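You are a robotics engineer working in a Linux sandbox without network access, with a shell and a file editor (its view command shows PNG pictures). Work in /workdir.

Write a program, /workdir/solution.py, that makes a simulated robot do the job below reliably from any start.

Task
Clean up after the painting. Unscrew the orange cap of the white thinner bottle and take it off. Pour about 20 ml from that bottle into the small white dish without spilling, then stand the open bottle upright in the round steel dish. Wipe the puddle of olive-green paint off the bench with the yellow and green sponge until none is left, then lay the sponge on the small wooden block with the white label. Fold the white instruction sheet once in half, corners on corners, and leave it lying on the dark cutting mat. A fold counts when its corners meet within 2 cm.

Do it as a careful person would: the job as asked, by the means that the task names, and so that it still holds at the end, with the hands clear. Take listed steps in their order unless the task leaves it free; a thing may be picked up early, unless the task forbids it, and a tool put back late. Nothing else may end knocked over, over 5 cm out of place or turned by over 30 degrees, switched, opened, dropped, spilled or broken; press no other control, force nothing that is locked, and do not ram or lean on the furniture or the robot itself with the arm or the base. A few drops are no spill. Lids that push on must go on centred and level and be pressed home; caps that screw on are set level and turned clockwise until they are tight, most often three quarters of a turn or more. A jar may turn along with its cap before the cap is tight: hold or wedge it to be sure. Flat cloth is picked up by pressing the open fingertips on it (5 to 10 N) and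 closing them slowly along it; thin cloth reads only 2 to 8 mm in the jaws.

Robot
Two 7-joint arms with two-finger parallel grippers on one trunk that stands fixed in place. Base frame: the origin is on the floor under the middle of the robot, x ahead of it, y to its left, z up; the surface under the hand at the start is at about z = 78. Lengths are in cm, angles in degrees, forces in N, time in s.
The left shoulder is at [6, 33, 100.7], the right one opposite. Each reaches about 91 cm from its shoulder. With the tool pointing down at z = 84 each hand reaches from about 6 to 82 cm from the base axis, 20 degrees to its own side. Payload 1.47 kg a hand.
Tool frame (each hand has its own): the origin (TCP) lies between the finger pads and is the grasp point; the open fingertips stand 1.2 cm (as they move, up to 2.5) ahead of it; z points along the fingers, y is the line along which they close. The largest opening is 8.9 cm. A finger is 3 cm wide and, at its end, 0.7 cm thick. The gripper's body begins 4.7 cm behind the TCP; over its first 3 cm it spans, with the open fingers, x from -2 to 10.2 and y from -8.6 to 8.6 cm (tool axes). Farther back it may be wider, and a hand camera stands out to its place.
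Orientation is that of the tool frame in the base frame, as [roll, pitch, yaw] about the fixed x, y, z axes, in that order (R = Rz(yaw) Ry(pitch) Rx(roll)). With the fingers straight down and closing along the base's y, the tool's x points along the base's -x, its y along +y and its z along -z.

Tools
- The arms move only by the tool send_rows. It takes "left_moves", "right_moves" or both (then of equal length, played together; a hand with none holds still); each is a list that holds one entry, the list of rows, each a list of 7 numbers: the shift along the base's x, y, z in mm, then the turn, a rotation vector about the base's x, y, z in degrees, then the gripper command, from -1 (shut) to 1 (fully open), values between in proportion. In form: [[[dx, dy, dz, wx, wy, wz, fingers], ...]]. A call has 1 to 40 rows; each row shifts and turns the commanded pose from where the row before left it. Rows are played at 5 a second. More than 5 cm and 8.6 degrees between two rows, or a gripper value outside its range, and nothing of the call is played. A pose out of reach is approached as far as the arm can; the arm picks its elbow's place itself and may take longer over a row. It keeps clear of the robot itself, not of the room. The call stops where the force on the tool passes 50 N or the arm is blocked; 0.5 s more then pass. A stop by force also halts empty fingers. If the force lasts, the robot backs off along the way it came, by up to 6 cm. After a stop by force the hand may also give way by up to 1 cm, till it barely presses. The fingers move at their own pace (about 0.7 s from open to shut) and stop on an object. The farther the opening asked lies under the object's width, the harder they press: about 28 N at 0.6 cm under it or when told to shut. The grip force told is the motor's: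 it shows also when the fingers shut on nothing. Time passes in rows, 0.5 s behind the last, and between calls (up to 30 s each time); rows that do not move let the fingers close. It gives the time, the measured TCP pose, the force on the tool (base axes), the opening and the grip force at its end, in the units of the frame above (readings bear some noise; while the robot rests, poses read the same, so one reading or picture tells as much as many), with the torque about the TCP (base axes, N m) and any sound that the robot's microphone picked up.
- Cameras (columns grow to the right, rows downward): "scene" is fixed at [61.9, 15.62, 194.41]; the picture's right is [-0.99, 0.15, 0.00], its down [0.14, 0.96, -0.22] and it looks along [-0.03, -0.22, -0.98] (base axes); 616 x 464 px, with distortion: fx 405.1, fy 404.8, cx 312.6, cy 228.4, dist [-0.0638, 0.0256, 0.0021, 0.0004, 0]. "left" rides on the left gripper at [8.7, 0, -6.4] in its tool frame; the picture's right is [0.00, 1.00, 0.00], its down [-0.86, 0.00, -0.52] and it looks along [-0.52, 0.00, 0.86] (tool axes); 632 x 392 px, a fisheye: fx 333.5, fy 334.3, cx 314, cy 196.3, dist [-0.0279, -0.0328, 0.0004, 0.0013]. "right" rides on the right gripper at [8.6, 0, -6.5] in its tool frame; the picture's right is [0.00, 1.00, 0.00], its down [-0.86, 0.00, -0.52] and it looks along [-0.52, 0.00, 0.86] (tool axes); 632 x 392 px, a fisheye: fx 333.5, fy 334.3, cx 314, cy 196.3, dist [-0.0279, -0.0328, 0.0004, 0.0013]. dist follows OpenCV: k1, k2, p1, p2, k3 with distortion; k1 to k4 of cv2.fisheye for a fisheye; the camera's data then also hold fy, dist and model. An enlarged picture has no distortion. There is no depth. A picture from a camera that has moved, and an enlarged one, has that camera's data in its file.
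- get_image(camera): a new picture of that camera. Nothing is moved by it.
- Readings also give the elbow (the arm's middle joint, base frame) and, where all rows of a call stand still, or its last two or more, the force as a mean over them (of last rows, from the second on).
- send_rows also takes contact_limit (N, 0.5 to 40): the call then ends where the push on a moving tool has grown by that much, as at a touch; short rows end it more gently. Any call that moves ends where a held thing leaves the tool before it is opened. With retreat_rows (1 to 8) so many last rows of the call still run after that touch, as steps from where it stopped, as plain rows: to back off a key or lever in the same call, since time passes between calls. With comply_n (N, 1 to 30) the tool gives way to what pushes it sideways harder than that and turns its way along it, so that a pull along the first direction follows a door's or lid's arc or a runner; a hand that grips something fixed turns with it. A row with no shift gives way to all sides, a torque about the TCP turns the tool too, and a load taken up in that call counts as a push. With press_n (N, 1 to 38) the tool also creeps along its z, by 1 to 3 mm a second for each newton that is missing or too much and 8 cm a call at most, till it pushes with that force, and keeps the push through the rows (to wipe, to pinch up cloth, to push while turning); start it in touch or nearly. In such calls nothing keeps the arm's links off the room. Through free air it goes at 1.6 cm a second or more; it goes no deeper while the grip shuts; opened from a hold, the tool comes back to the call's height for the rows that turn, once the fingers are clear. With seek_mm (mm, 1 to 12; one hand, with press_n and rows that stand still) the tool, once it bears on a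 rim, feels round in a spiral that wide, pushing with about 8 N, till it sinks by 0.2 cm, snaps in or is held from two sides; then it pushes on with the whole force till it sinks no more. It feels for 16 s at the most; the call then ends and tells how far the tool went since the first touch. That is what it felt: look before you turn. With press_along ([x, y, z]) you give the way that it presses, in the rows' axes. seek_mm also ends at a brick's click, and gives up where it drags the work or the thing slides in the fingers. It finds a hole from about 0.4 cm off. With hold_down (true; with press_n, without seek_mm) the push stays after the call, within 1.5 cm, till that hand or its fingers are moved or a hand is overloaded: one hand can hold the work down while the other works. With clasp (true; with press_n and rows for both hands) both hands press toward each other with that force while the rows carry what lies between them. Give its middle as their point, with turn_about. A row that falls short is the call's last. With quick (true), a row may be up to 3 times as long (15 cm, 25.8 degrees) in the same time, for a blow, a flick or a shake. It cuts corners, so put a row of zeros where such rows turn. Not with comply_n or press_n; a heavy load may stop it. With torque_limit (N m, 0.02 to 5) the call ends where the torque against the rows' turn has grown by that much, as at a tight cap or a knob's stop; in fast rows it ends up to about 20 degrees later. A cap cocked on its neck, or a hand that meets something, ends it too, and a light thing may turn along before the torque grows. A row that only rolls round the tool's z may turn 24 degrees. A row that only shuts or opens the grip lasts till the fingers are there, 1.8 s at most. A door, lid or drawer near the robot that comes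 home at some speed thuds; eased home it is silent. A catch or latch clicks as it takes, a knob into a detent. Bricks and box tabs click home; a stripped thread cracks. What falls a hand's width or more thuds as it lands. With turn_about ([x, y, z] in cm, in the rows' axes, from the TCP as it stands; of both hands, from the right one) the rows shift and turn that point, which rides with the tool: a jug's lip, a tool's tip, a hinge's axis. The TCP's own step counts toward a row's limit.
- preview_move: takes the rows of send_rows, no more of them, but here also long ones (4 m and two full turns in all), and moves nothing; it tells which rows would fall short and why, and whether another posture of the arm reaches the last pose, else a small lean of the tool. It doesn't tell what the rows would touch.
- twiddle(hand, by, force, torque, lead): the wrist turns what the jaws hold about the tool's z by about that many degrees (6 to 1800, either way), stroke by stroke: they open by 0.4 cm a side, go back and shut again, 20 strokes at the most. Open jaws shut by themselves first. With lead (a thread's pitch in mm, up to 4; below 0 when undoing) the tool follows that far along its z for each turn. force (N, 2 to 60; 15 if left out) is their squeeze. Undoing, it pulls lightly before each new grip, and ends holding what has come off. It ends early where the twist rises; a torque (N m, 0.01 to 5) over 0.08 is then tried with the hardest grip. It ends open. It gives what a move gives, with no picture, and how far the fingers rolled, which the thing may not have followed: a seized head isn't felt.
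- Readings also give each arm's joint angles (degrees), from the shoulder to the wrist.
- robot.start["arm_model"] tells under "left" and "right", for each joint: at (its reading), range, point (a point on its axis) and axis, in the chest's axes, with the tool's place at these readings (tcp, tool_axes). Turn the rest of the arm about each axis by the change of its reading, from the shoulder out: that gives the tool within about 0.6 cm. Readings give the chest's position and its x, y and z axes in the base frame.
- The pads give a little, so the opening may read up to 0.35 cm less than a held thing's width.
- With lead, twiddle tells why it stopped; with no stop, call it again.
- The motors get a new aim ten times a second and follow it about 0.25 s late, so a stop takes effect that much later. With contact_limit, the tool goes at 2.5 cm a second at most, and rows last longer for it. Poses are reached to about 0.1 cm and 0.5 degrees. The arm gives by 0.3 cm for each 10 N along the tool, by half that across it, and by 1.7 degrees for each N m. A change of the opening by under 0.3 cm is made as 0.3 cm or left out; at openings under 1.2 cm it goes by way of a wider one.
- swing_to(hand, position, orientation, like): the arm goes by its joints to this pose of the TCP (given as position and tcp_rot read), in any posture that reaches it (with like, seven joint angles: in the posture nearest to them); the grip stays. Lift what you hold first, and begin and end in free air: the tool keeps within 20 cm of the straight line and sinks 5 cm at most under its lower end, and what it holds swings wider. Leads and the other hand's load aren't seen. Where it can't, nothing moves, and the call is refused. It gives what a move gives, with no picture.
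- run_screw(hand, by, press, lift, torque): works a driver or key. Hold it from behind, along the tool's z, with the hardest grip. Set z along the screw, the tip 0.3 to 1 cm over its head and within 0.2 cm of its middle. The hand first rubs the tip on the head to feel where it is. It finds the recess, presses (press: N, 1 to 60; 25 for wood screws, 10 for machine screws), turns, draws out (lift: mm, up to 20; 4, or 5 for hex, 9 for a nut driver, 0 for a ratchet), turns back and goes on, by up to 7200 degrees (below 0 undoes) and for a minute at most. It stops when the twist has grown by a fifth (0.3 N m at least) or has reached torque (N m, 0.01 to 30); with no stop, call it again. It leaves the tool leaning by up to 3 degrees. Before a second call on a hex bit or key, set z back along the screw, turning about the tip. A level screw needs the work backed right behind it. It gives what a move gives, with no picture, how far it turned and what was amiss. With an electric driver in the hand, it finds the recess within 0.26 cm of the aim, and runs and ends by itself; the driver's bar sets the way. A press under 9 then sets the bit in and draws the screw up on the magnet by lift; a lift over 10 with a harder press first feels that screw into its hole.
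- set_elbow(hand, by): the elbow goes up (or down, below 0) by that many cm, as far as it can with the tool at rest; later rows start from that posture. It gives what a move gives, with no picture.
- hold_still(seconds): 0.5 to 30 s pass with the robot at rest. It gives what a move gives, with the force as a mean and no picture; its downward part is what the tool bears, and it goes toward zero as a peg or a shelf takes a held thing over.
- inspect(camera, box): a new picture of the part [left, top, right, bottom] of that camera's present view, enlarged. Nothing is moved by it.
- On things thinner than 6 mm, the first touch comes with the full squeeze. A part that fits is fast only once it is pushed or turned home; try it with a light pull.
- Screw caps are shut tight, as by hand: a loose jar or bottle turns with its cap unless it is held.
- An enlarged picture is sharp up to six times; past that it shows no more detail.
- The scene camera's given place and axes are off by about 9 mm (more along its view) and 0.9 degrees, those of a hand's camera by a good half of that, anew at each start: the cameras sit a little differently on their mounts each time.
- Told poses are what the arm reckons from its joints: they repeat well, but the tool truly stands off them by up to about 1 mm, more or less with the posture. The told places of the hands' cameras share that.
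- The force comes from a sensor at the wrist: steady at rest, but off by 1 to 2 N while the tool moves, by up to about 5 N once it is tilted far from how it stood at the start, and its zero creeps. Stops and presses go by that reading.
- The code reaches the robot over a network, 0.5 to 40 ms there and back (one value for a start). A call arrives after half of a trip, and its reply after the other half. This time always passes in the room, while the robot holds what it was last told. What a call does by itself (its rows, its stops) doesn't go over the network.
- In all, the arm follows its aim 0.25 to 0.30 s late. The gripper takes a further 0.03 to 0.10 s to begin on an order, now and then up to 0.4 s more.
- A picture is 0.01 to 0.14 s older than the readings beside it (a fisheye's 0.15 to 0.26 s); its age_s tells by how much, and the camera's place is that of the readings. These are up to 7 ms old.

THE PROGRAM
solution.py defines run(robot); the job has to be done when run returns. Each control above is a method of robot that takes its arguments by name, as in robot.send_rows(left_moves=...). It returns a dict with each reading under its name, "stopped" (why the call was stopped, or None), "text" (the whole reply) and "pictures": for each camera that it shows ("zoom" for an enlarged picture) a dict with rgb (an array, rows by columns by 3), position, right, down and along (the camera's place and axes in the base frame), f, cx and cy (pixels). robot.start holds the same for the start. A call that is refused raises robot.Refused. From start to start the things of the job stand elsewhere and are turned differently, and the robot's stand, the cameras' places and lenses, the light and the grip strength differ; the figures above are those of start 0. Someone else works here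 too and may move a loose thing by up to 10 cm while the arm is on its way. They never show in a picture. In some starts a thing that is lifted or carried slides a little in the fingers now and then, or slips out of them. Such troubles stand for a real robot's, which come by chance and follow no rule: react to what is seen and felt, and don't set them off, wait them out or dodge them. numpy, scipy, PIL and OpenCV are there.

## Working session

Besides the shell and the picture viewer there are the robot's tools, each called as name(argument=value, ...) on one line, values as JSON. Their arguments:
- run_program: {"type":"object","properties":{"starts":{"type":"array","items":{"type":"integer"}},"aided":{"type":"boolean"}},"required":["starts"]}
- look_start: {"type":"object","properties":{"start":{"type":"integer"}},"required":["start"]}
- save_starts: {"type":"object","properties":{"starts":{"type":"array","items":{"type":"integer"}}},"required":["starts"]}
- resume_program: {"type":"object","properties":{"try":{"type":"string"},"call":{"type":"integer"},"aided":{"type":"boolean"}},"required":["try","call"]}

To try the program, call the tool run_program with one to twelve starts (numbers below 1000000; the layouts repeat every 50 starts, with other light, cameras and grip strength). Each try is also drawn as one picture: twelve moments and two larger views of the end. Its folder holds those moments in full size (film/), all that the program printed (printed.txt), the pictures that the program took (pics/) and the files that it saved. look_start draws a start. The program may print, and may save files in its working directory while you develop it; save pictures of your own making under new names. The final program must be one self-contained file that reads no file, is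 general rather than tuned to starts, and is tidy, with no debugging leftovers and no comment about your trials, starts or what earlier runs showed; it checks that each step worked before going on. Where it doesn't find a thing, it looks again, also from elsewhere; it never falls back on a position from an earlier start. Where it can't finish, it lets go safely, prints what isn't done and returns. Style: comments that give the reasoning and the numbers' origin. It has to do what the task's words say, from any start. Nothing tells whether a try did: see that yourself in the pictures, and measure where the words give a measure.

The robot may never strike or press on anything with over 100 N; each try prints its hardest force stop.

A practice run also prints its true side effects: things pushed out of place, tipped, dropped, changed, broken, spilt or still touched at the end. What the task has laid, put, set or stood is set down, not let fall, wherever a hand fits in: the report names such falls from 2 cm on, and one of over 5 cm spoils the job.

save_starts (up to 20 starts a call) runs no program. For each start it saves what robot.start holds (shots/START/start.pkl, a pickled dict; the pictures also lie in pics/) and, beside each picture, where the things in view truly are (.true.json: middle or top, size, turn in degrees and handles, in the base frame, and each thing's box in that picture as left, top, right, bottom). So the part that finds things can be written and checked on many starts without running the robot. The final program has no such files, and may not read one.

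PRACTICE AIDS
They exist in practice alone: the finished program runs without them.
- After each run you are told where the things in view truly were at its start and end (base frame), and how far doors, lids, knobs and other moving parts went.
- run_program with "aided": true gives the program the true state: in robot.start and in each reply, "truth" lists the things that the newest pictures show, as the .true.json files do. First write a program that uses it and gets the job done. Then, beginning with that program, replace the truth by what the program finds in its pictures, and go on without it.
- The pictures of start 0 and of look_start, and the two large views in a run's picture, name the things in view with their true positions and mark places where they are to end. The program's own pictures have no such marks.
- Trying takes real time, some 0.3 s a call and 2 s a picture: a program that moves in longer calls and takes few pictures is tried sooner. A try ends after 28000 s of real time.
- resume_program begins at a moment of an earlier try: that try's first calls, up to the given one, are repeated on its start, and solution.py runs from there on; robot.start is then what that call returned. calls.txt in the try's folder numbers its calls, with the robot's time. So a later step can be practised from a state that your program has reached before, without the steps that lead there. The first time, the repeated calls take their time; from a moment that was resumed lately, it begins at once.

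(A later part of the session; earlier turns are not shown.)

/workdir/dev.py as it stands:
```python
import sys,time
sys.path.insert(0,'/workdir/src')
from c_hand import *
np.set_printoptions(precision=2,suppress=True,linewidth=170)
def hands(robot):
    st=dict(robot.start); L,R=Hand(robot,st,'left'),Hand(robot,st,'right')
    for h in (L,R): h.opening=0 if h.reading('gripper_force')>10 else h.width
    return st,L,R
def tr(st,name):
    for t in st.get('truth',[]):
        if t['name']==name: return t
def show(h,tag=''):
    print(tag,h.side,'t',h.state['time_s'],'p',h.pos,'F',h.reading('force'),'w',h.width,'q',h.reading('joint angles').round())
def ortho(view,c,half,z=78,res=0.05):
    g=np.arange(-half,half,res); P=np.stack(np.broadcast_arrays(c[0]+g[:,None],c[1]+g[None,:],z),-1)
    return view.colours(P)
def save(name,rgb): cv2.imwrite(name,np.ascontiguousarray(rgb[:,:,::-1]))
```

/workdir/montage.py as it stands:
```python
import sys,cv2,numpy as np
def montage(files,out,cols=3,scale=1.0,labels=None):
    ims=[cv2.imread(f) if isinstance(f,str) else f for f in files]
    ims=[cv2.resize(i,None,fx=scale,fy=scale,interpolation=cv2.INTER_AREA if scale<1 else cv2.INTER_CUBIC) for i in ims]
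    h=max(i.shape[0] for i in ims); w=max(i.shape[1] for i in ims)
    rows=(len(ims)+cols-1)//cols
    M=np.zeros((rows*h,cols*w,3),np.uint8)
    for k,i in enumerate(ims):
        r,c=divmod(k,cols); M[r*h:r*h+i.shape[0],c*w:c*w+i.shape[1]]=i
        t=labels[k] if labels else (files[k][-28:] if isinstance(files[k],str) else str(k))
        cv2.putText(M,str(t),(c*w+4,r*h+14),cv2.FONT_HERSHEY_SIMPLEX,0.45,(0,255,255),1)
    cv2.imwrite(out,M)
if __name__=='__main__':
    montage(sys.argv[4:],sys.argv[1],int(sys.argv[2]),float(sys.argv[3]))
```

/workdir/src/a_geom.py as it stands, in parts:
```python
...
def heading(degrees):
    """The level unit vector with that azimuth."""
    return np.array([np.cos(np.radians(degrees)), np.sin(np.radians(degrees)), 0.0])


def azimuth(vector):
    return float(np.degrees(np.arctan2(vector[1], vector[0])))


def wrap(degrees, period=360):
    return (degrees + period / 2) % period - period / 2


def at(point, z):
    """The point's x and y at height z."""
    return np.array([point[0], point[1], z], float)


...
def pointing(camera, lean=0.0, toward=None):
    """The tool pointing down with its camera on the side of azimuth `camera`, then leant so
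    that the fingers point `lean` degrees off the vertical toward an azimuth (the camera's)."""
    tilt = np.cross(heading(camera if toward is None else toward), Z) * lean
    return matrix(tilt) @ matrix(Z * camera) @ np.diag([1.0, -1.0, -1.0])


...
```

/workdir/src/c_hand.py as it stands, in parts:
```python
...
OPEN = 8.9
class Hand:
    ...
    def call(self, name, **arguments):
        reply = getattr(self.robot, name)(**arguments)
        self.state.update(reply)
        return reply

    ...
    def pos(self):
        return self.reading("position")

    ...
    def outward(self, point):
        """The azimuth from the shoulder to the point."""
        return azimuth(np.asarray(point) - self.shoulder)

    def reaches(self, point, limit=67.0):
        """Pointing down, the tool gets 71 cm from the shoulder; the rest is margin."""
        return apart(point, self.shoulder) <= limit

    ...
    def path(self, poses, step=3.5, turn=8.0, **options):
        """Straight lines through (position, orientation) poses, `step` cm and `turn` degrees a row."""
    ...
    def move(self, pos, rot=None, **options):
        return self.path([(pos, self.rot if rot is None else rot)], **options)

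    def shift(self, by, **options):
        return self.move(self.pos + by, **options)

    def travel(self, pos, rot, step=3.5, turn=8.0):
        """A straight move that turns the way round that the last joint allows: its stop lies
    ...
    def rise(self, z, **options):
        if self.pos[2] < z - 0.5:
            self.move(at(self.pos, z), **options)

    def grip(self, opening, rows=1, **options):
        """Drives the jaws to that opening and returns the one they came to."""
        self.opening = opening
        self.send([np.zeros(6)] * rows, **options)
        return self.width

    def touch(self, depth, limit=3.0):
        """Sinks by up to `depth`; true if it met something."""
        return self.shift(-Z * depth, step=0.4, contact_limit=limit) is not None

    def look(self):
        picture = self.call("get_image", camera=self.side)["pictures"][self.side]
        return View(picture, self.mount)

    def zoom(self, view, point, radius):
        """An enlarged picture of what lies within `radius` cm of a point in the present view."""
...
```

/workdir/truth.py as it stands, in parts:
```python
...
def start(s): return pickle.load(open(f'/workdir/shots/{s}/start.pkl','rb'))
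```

View /workdir/tmp/m.png

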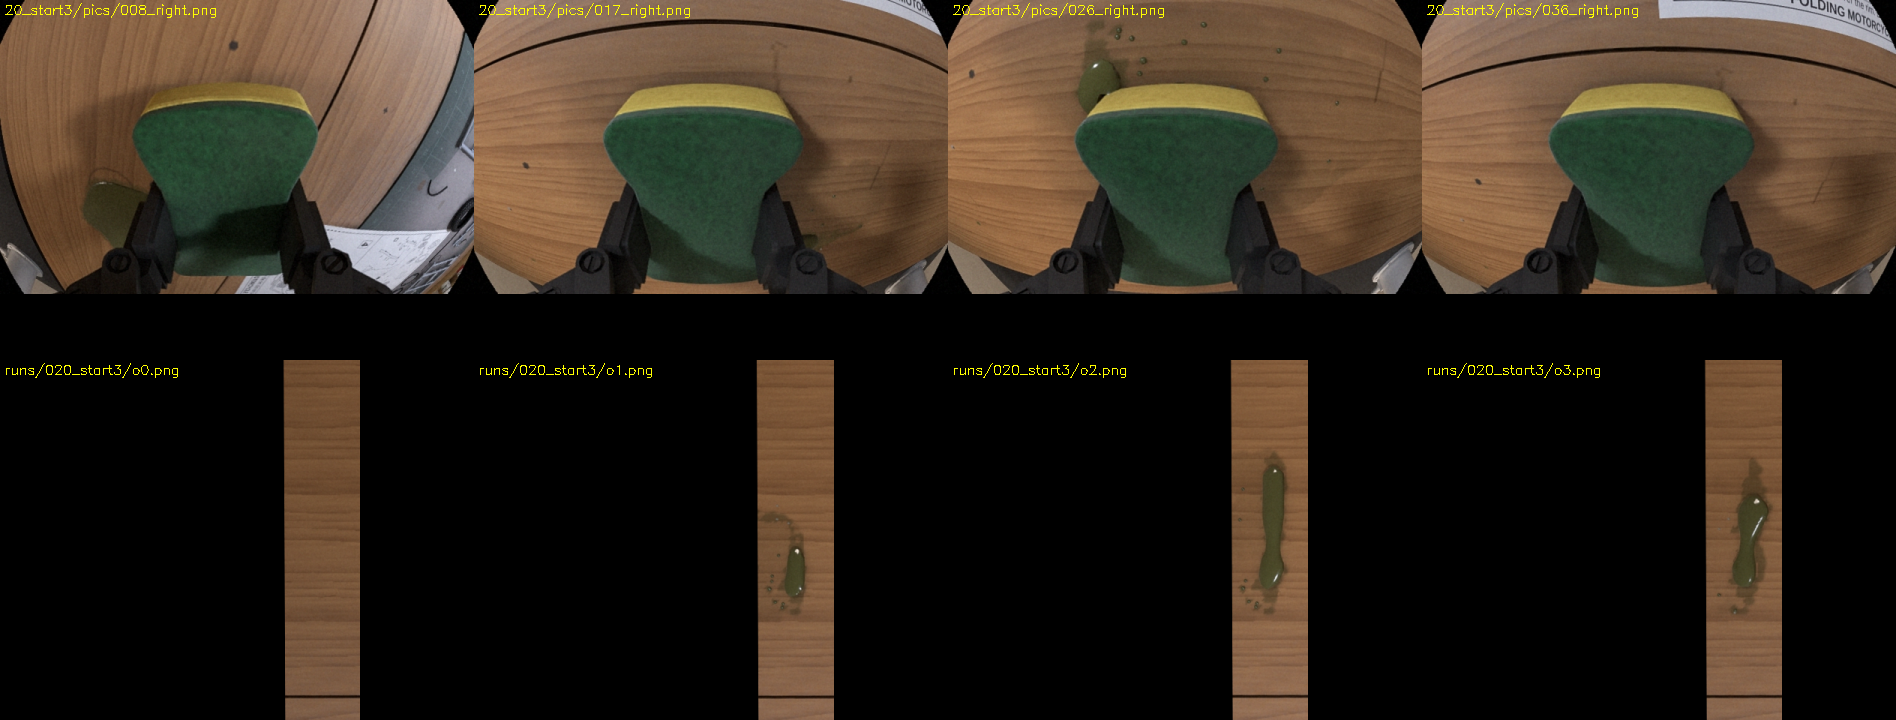

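```bash
cd /workdir && d=runs/020_start3; ls $d/film; python3 montage.py tmp/m.png 2 1 $(ls $d/pics/*left.png | tail -4)
```

```text
00_0s.png
01_6s.png
02_6s.png
03_14s.png
04_21s.png
05_21s.png
06_27s.png
07_27s.png
08_33s.png
09_41s.png
10_41s.png
11_45s.png
```

View /workdir/tmp/m.png

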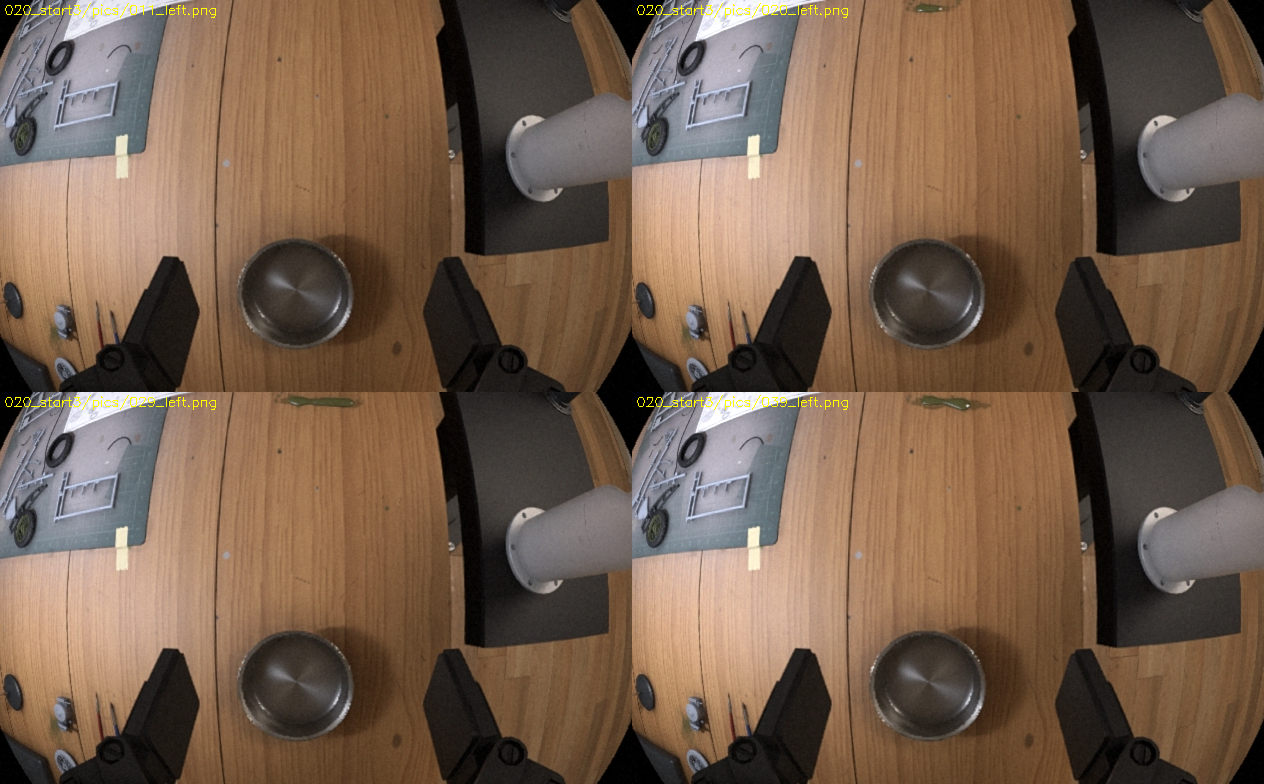

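```bash
cd /workdir && cat >> src/a_geom.py <<'E'


def vantage(target, distance, rot):
    """The pose from which a hand's camera sees the target at that distance, 23 degrees off the
    fingers' line: a little above the picture's middle, where the fingers don't hide it."""
    sight = rot @ np.array([-np.sin(np.radians(23)), 0, np.cos(np.radians(23))])
    return target - sight * distance - rot @ np.array([8.7, 0, -6.4]), rot
E
cat > solution.py <<'E'
import sys; sys.path.insert(0,'/workdir')
from dev import *
def run(robot):
    t0=time.time()
    st,L,R=hands(robot)
    s=tr(st,'sponge'); C=np.array(s['corners']); e=max([C[1]-C[0],C[2]-C[1]],key=np.linalg.norm); a=wrap(azimuth(e)-40,180)+40; c=np.array(s['centre'])
    sh=np.array(tr(st,'instruction sheet')['centre']); P=at(sh+[-27,4,0],78); n=[0]
    L.travel(*vantage(P,52,pointing(90,-25))); show(L); v=L.look()
    def check():
        R.rise(85); R.travel(at(P+[0,-16,0],92),pointing(0)); z=L.zoom(v,P,15); save(f'o{n[0]}.png',ortho(z,P,12)); n[0]+=1; print('real',time.time()-t0)
    R.opening=OPEN; R.travel(at(c,92),pointing(a)); R.move(at(c,81.3),step=2); print(R.grip(4.4)); R.shift(Z*4,step=1.5)
    check()
    R.move(at(P+[0,0,0],83)); R.touch(3,2); R.shift(-Z*0.4); R.call('hold_still',seconds=2); show(R); check()
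    Q=R.rot
    R.move(at(P+[0,0,0],83)); R.touch(3,2); z=R.pos[2]
    R.path([(at(P+heading(a)*a/720*4,z),Q) for a in range(45,900,45)],step=0.6,press_n=4); show(R); check()
    for y in (-5,0,5):
        R.move(at(P+[0,y,0],83)); R.move(at(P+[0,y,0],81.5),step=0.5); z=R.pos[2]
        R.path([(at(P+[x,y,0],z),Q) for x in (3,-3,0)],step=0.6); show(R); R.rise(83)
    check()
E
```

```text
(no output)
```

run_program(starts=[3], aided=true)

```text
start 3: the program ran to its end; ended at 76 s after 37 calls; force stops 0; side effects: sponge is still touched; picture: runs/021_start3/film.png
truly, at the start (base frame, cm): thinner bottle middle [42.1, -16.5, 83.8], turned 103.0 degrees; white mixing dish middle [32.4, -26.8, 79.1], turned 88.0 degrees; dish top [40.2, 48.5, 79.4], turned 20.0 degrees; sponge middle [44.1, 17.4, 79.6]; wooden display base middle [35.6, -43.0, 78.9], turned -57.0 degrees; instruction sheet middle [65.7, 2.5, 78.3], its own corners [[50.2, 11.8, 78.0], [51.7, -8.9, 78.0], [81.1, -6.8, 78.3], [79.6, 13.9, 78.4]], 100% lying open; cutting mat top [75.3, 3.8, 78.3], turned -90.0 degrees; thinner cap middle [42.1, -16.5, 89.2], turned 103.0 degrees; timer dial middle [57.5, -33.5, 82.8], turned to 0.0 degrees (shut 0.0, open 355.0); kitchen timer middle [57.5, -33.5, 79.7], turned -90.0 degrees; black computer mouse middle [63.0, -21.9, 80.1], turned -87.0 degrees; left mouse button middle [65.3, -20.0, 81.0], turned to -0.0 degrees (shut 0.0, open 2.0); right mouse button middle [65.6, -23.5, 81.0], turned to -0.0 degrees (shut 0.0, open 2.0)
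truly, at the end (base frame, cm): thinner bottle middle [42.1, -16.5, 83.8], turned 103.0 degrees; white mixing dish middle [32.4, -26.8, 79.1], turned 88.0 degrees; dish top [40.2, 48.5, 79.4], turned 20.0 degrees; sponge middle [38.8, -9.5, 89.7]; wooden display base middle [35.6, -43.0, 78.9], turned -57.0 degrees; instruction sheet middle [65.7, 2.5, 78.3], its own corners [[50.2, 11.8, 78.0], [51.7, -8.9, 78.0], [81.1, -6.8, 78.3], [79.6, 13.9, 78.4]], 100% lying open; cutting mat top [75.3, 3.8, 78.3], turned -90.0 degrees; thinner cap middle [42.1, -16.5, 89.2], turned 103.0 degrees; black computer mouse middle [63.0, -21.9, 80.1], turned -87.0 degrees; left mouse button middle [65.3, -20.0, 81.0], turned to -0.0 degrees (shut 0.0, open 2.0); timer dial middle [57.5, -33.5, 82.8], turned to 0.0 degrees (shut 0.0, open 355.0); right mouse button middle [65.6, -23.5, 81.0], turned to -0.0 degrees (shut 0.0, open 2.0); kitchen timer middle [57.5, -33.5, 79.7], turned -90.0 degrees; steel parts dish middle [40.2, 48.5, 80.1], turned 20.0 degrees; lamp head middle [74.0, 46.8, 117.3], turned to 0.0 degrees (shut -25.0, open 45.0); blue sprue nippers middle [75.9, -18.1, 78.7], turned -90.0 degrees
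truly, parts that move: timer dial turns from 0 (shut) to 355 (open) degrees: 0 at the start, 0 to 0 on the way, 0 at the end; left mouse button turns from 0 (shut) to 2 (open) degrees: -0 at the start, -0 to -0 on the way, -0 at the end; right mouse button turns from 0 (shut) to 2 (open) degrees: -0 at the start, -0 to -0 on the way, -0 at the end; lamp head turns from -25 (shut) to 45 (open) degrees: 0 at the start, 0 to 0 on the way, 0 at the end
 left t 7.6 p [ 38.78  34.58 110.61] F [ 0.2 -0.2  0.5] w 8.88 q [-13. -25.  -5. 120.  22.  93.  72.]
4.6
real 28.334357976913452
  STOP right stopped in row 5 (right hand): the force on the tool changed by as much as was asked; the commanded pose now l
 right t 25.2 p [38.74  6.48 81.7 ] F [-0.2 -0.2  3.3] w 4.56 q [113.  50. -73. 114.  55.  62.  14.]
real 56.71552324295044
  STOP right stopped in row 5 (right hand): the force on the tool changed by as much as was asked; the commanded pose now l
 right t 45.8 p [35.38  9.86 81.6 ] F [2.2 1.3 3.7] w 4.56 q [114.  44. -67. 113.  50.  57.  23.]
real 122.16409540176392
 right t 56.4 p [38.52  1.44 81.68] F [-1.6  0.   3.1] w 4.56 q [112.  36. -69. 124.  45.  52.  15.]
 right t 64.6 p [38.55  6.49 81.62] F [-1.9  0.2  3.2] w 4.56 q [108.  40. -64. 115.  45.  55.  20.]
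 right t 72.7 p [38.48 11.55 81.64] F [-2.2  0.   2.9] w 4.56 q [105.  45. -61. 105.  47.  59.  24.]
real 198.96591806411743
```

```bash
cd /workdir && d=runs/021_start3; python3 montage.py tmp/m.png 4 1 $d/o?.png
```

```text
(no output)
```

View /workdir/tmp/m.png

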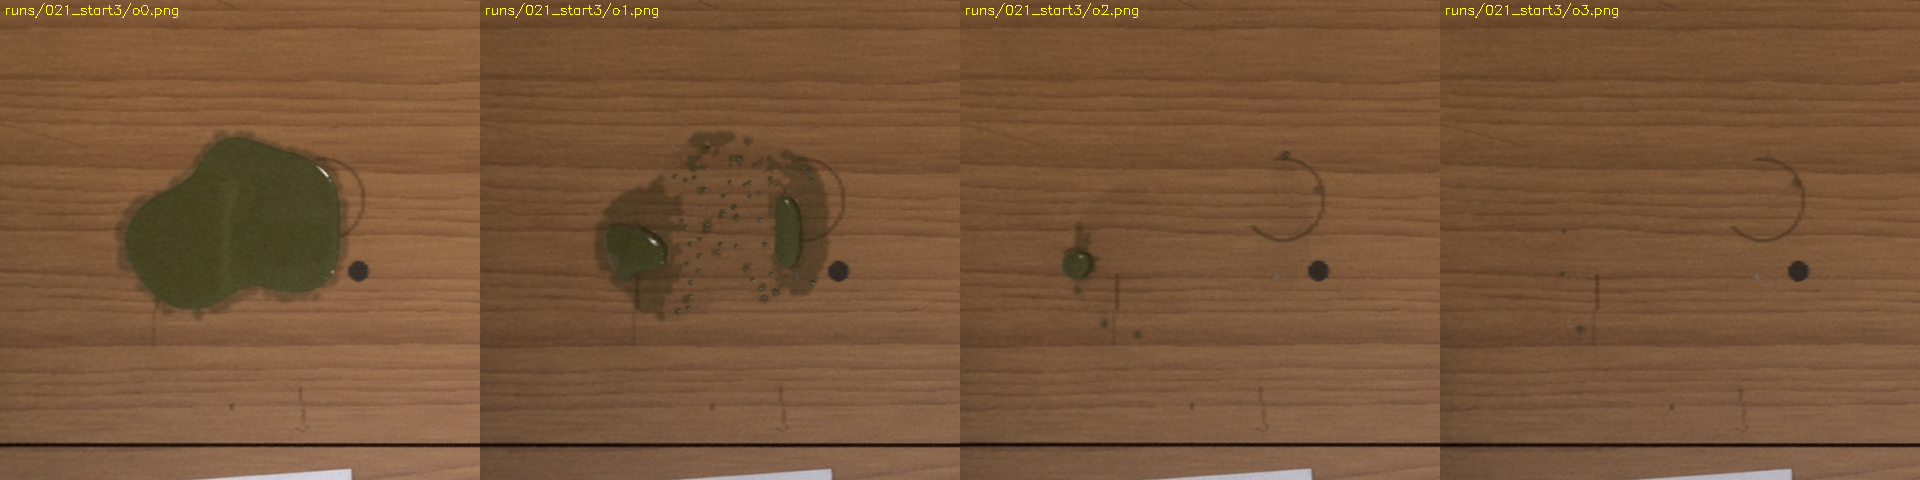

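```bash
cd /workdir && cat > solution.py <<'E'
import sys; sys.path.insert(0,'/workdir')
from dev import *
import pickle
def run(robot):
    t0=time.time()
    st,L,R=hands(robot); T={t['name']:t for t in st['truth']}; out={}
    def shot(h,name):
        v=h.look(); out[h.side+'_'+name]=v.picture; T.update({t['name']:t for t in st['truth']})
    for h in (L,R): out[h.side+'_start']=robot.start['pictures'][h.side]
    L.travel(np.array([33,28,112.]),pointing(-170)); shot(L,'s1')
    R.travel(np.array([33,-28,112.]),pointing(170)); shot(R,'s1')
    for h in (L,R):
        s=h.sign
        h.travel(np.array([42,10*s,110.]),pointing(-90*s)); shot(h,'s2')
        h.travel(np.array([40,22*s,110.]),pointing(0,31)); shot(h,'s3')
        h.travel(np.array([40,36*s,110.]),pointing(0))
    def close(h,name,key,z,off=0):
        c=np.array(T[name]['centre']); a=h.outward(c)
        if not h.reaches(c): return
        h.travel(at(c+off*heading(a+90),z),pointing(a)); shot(h,key)
    close(R,'thinner cap','cap',100); close(R,'white mixing dish','dish',98); close(R,'wooden display base','block',98,8)
    R.travel(np.array([40,-36,110.]),pointing(0))
    close(L,'steel parts dish','steel',102); close(L,'sponge','sponge',98)
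    c=np.array(T['instruction sheet']['centre']); L.travel(*vantage(c,38,pointing(-10,31))); shot(L,'sheet')
    pickle.dump((out,T),open('data.pkl','wb')); print('real',time.time()-t0)
E
```

```text
(no output)
```

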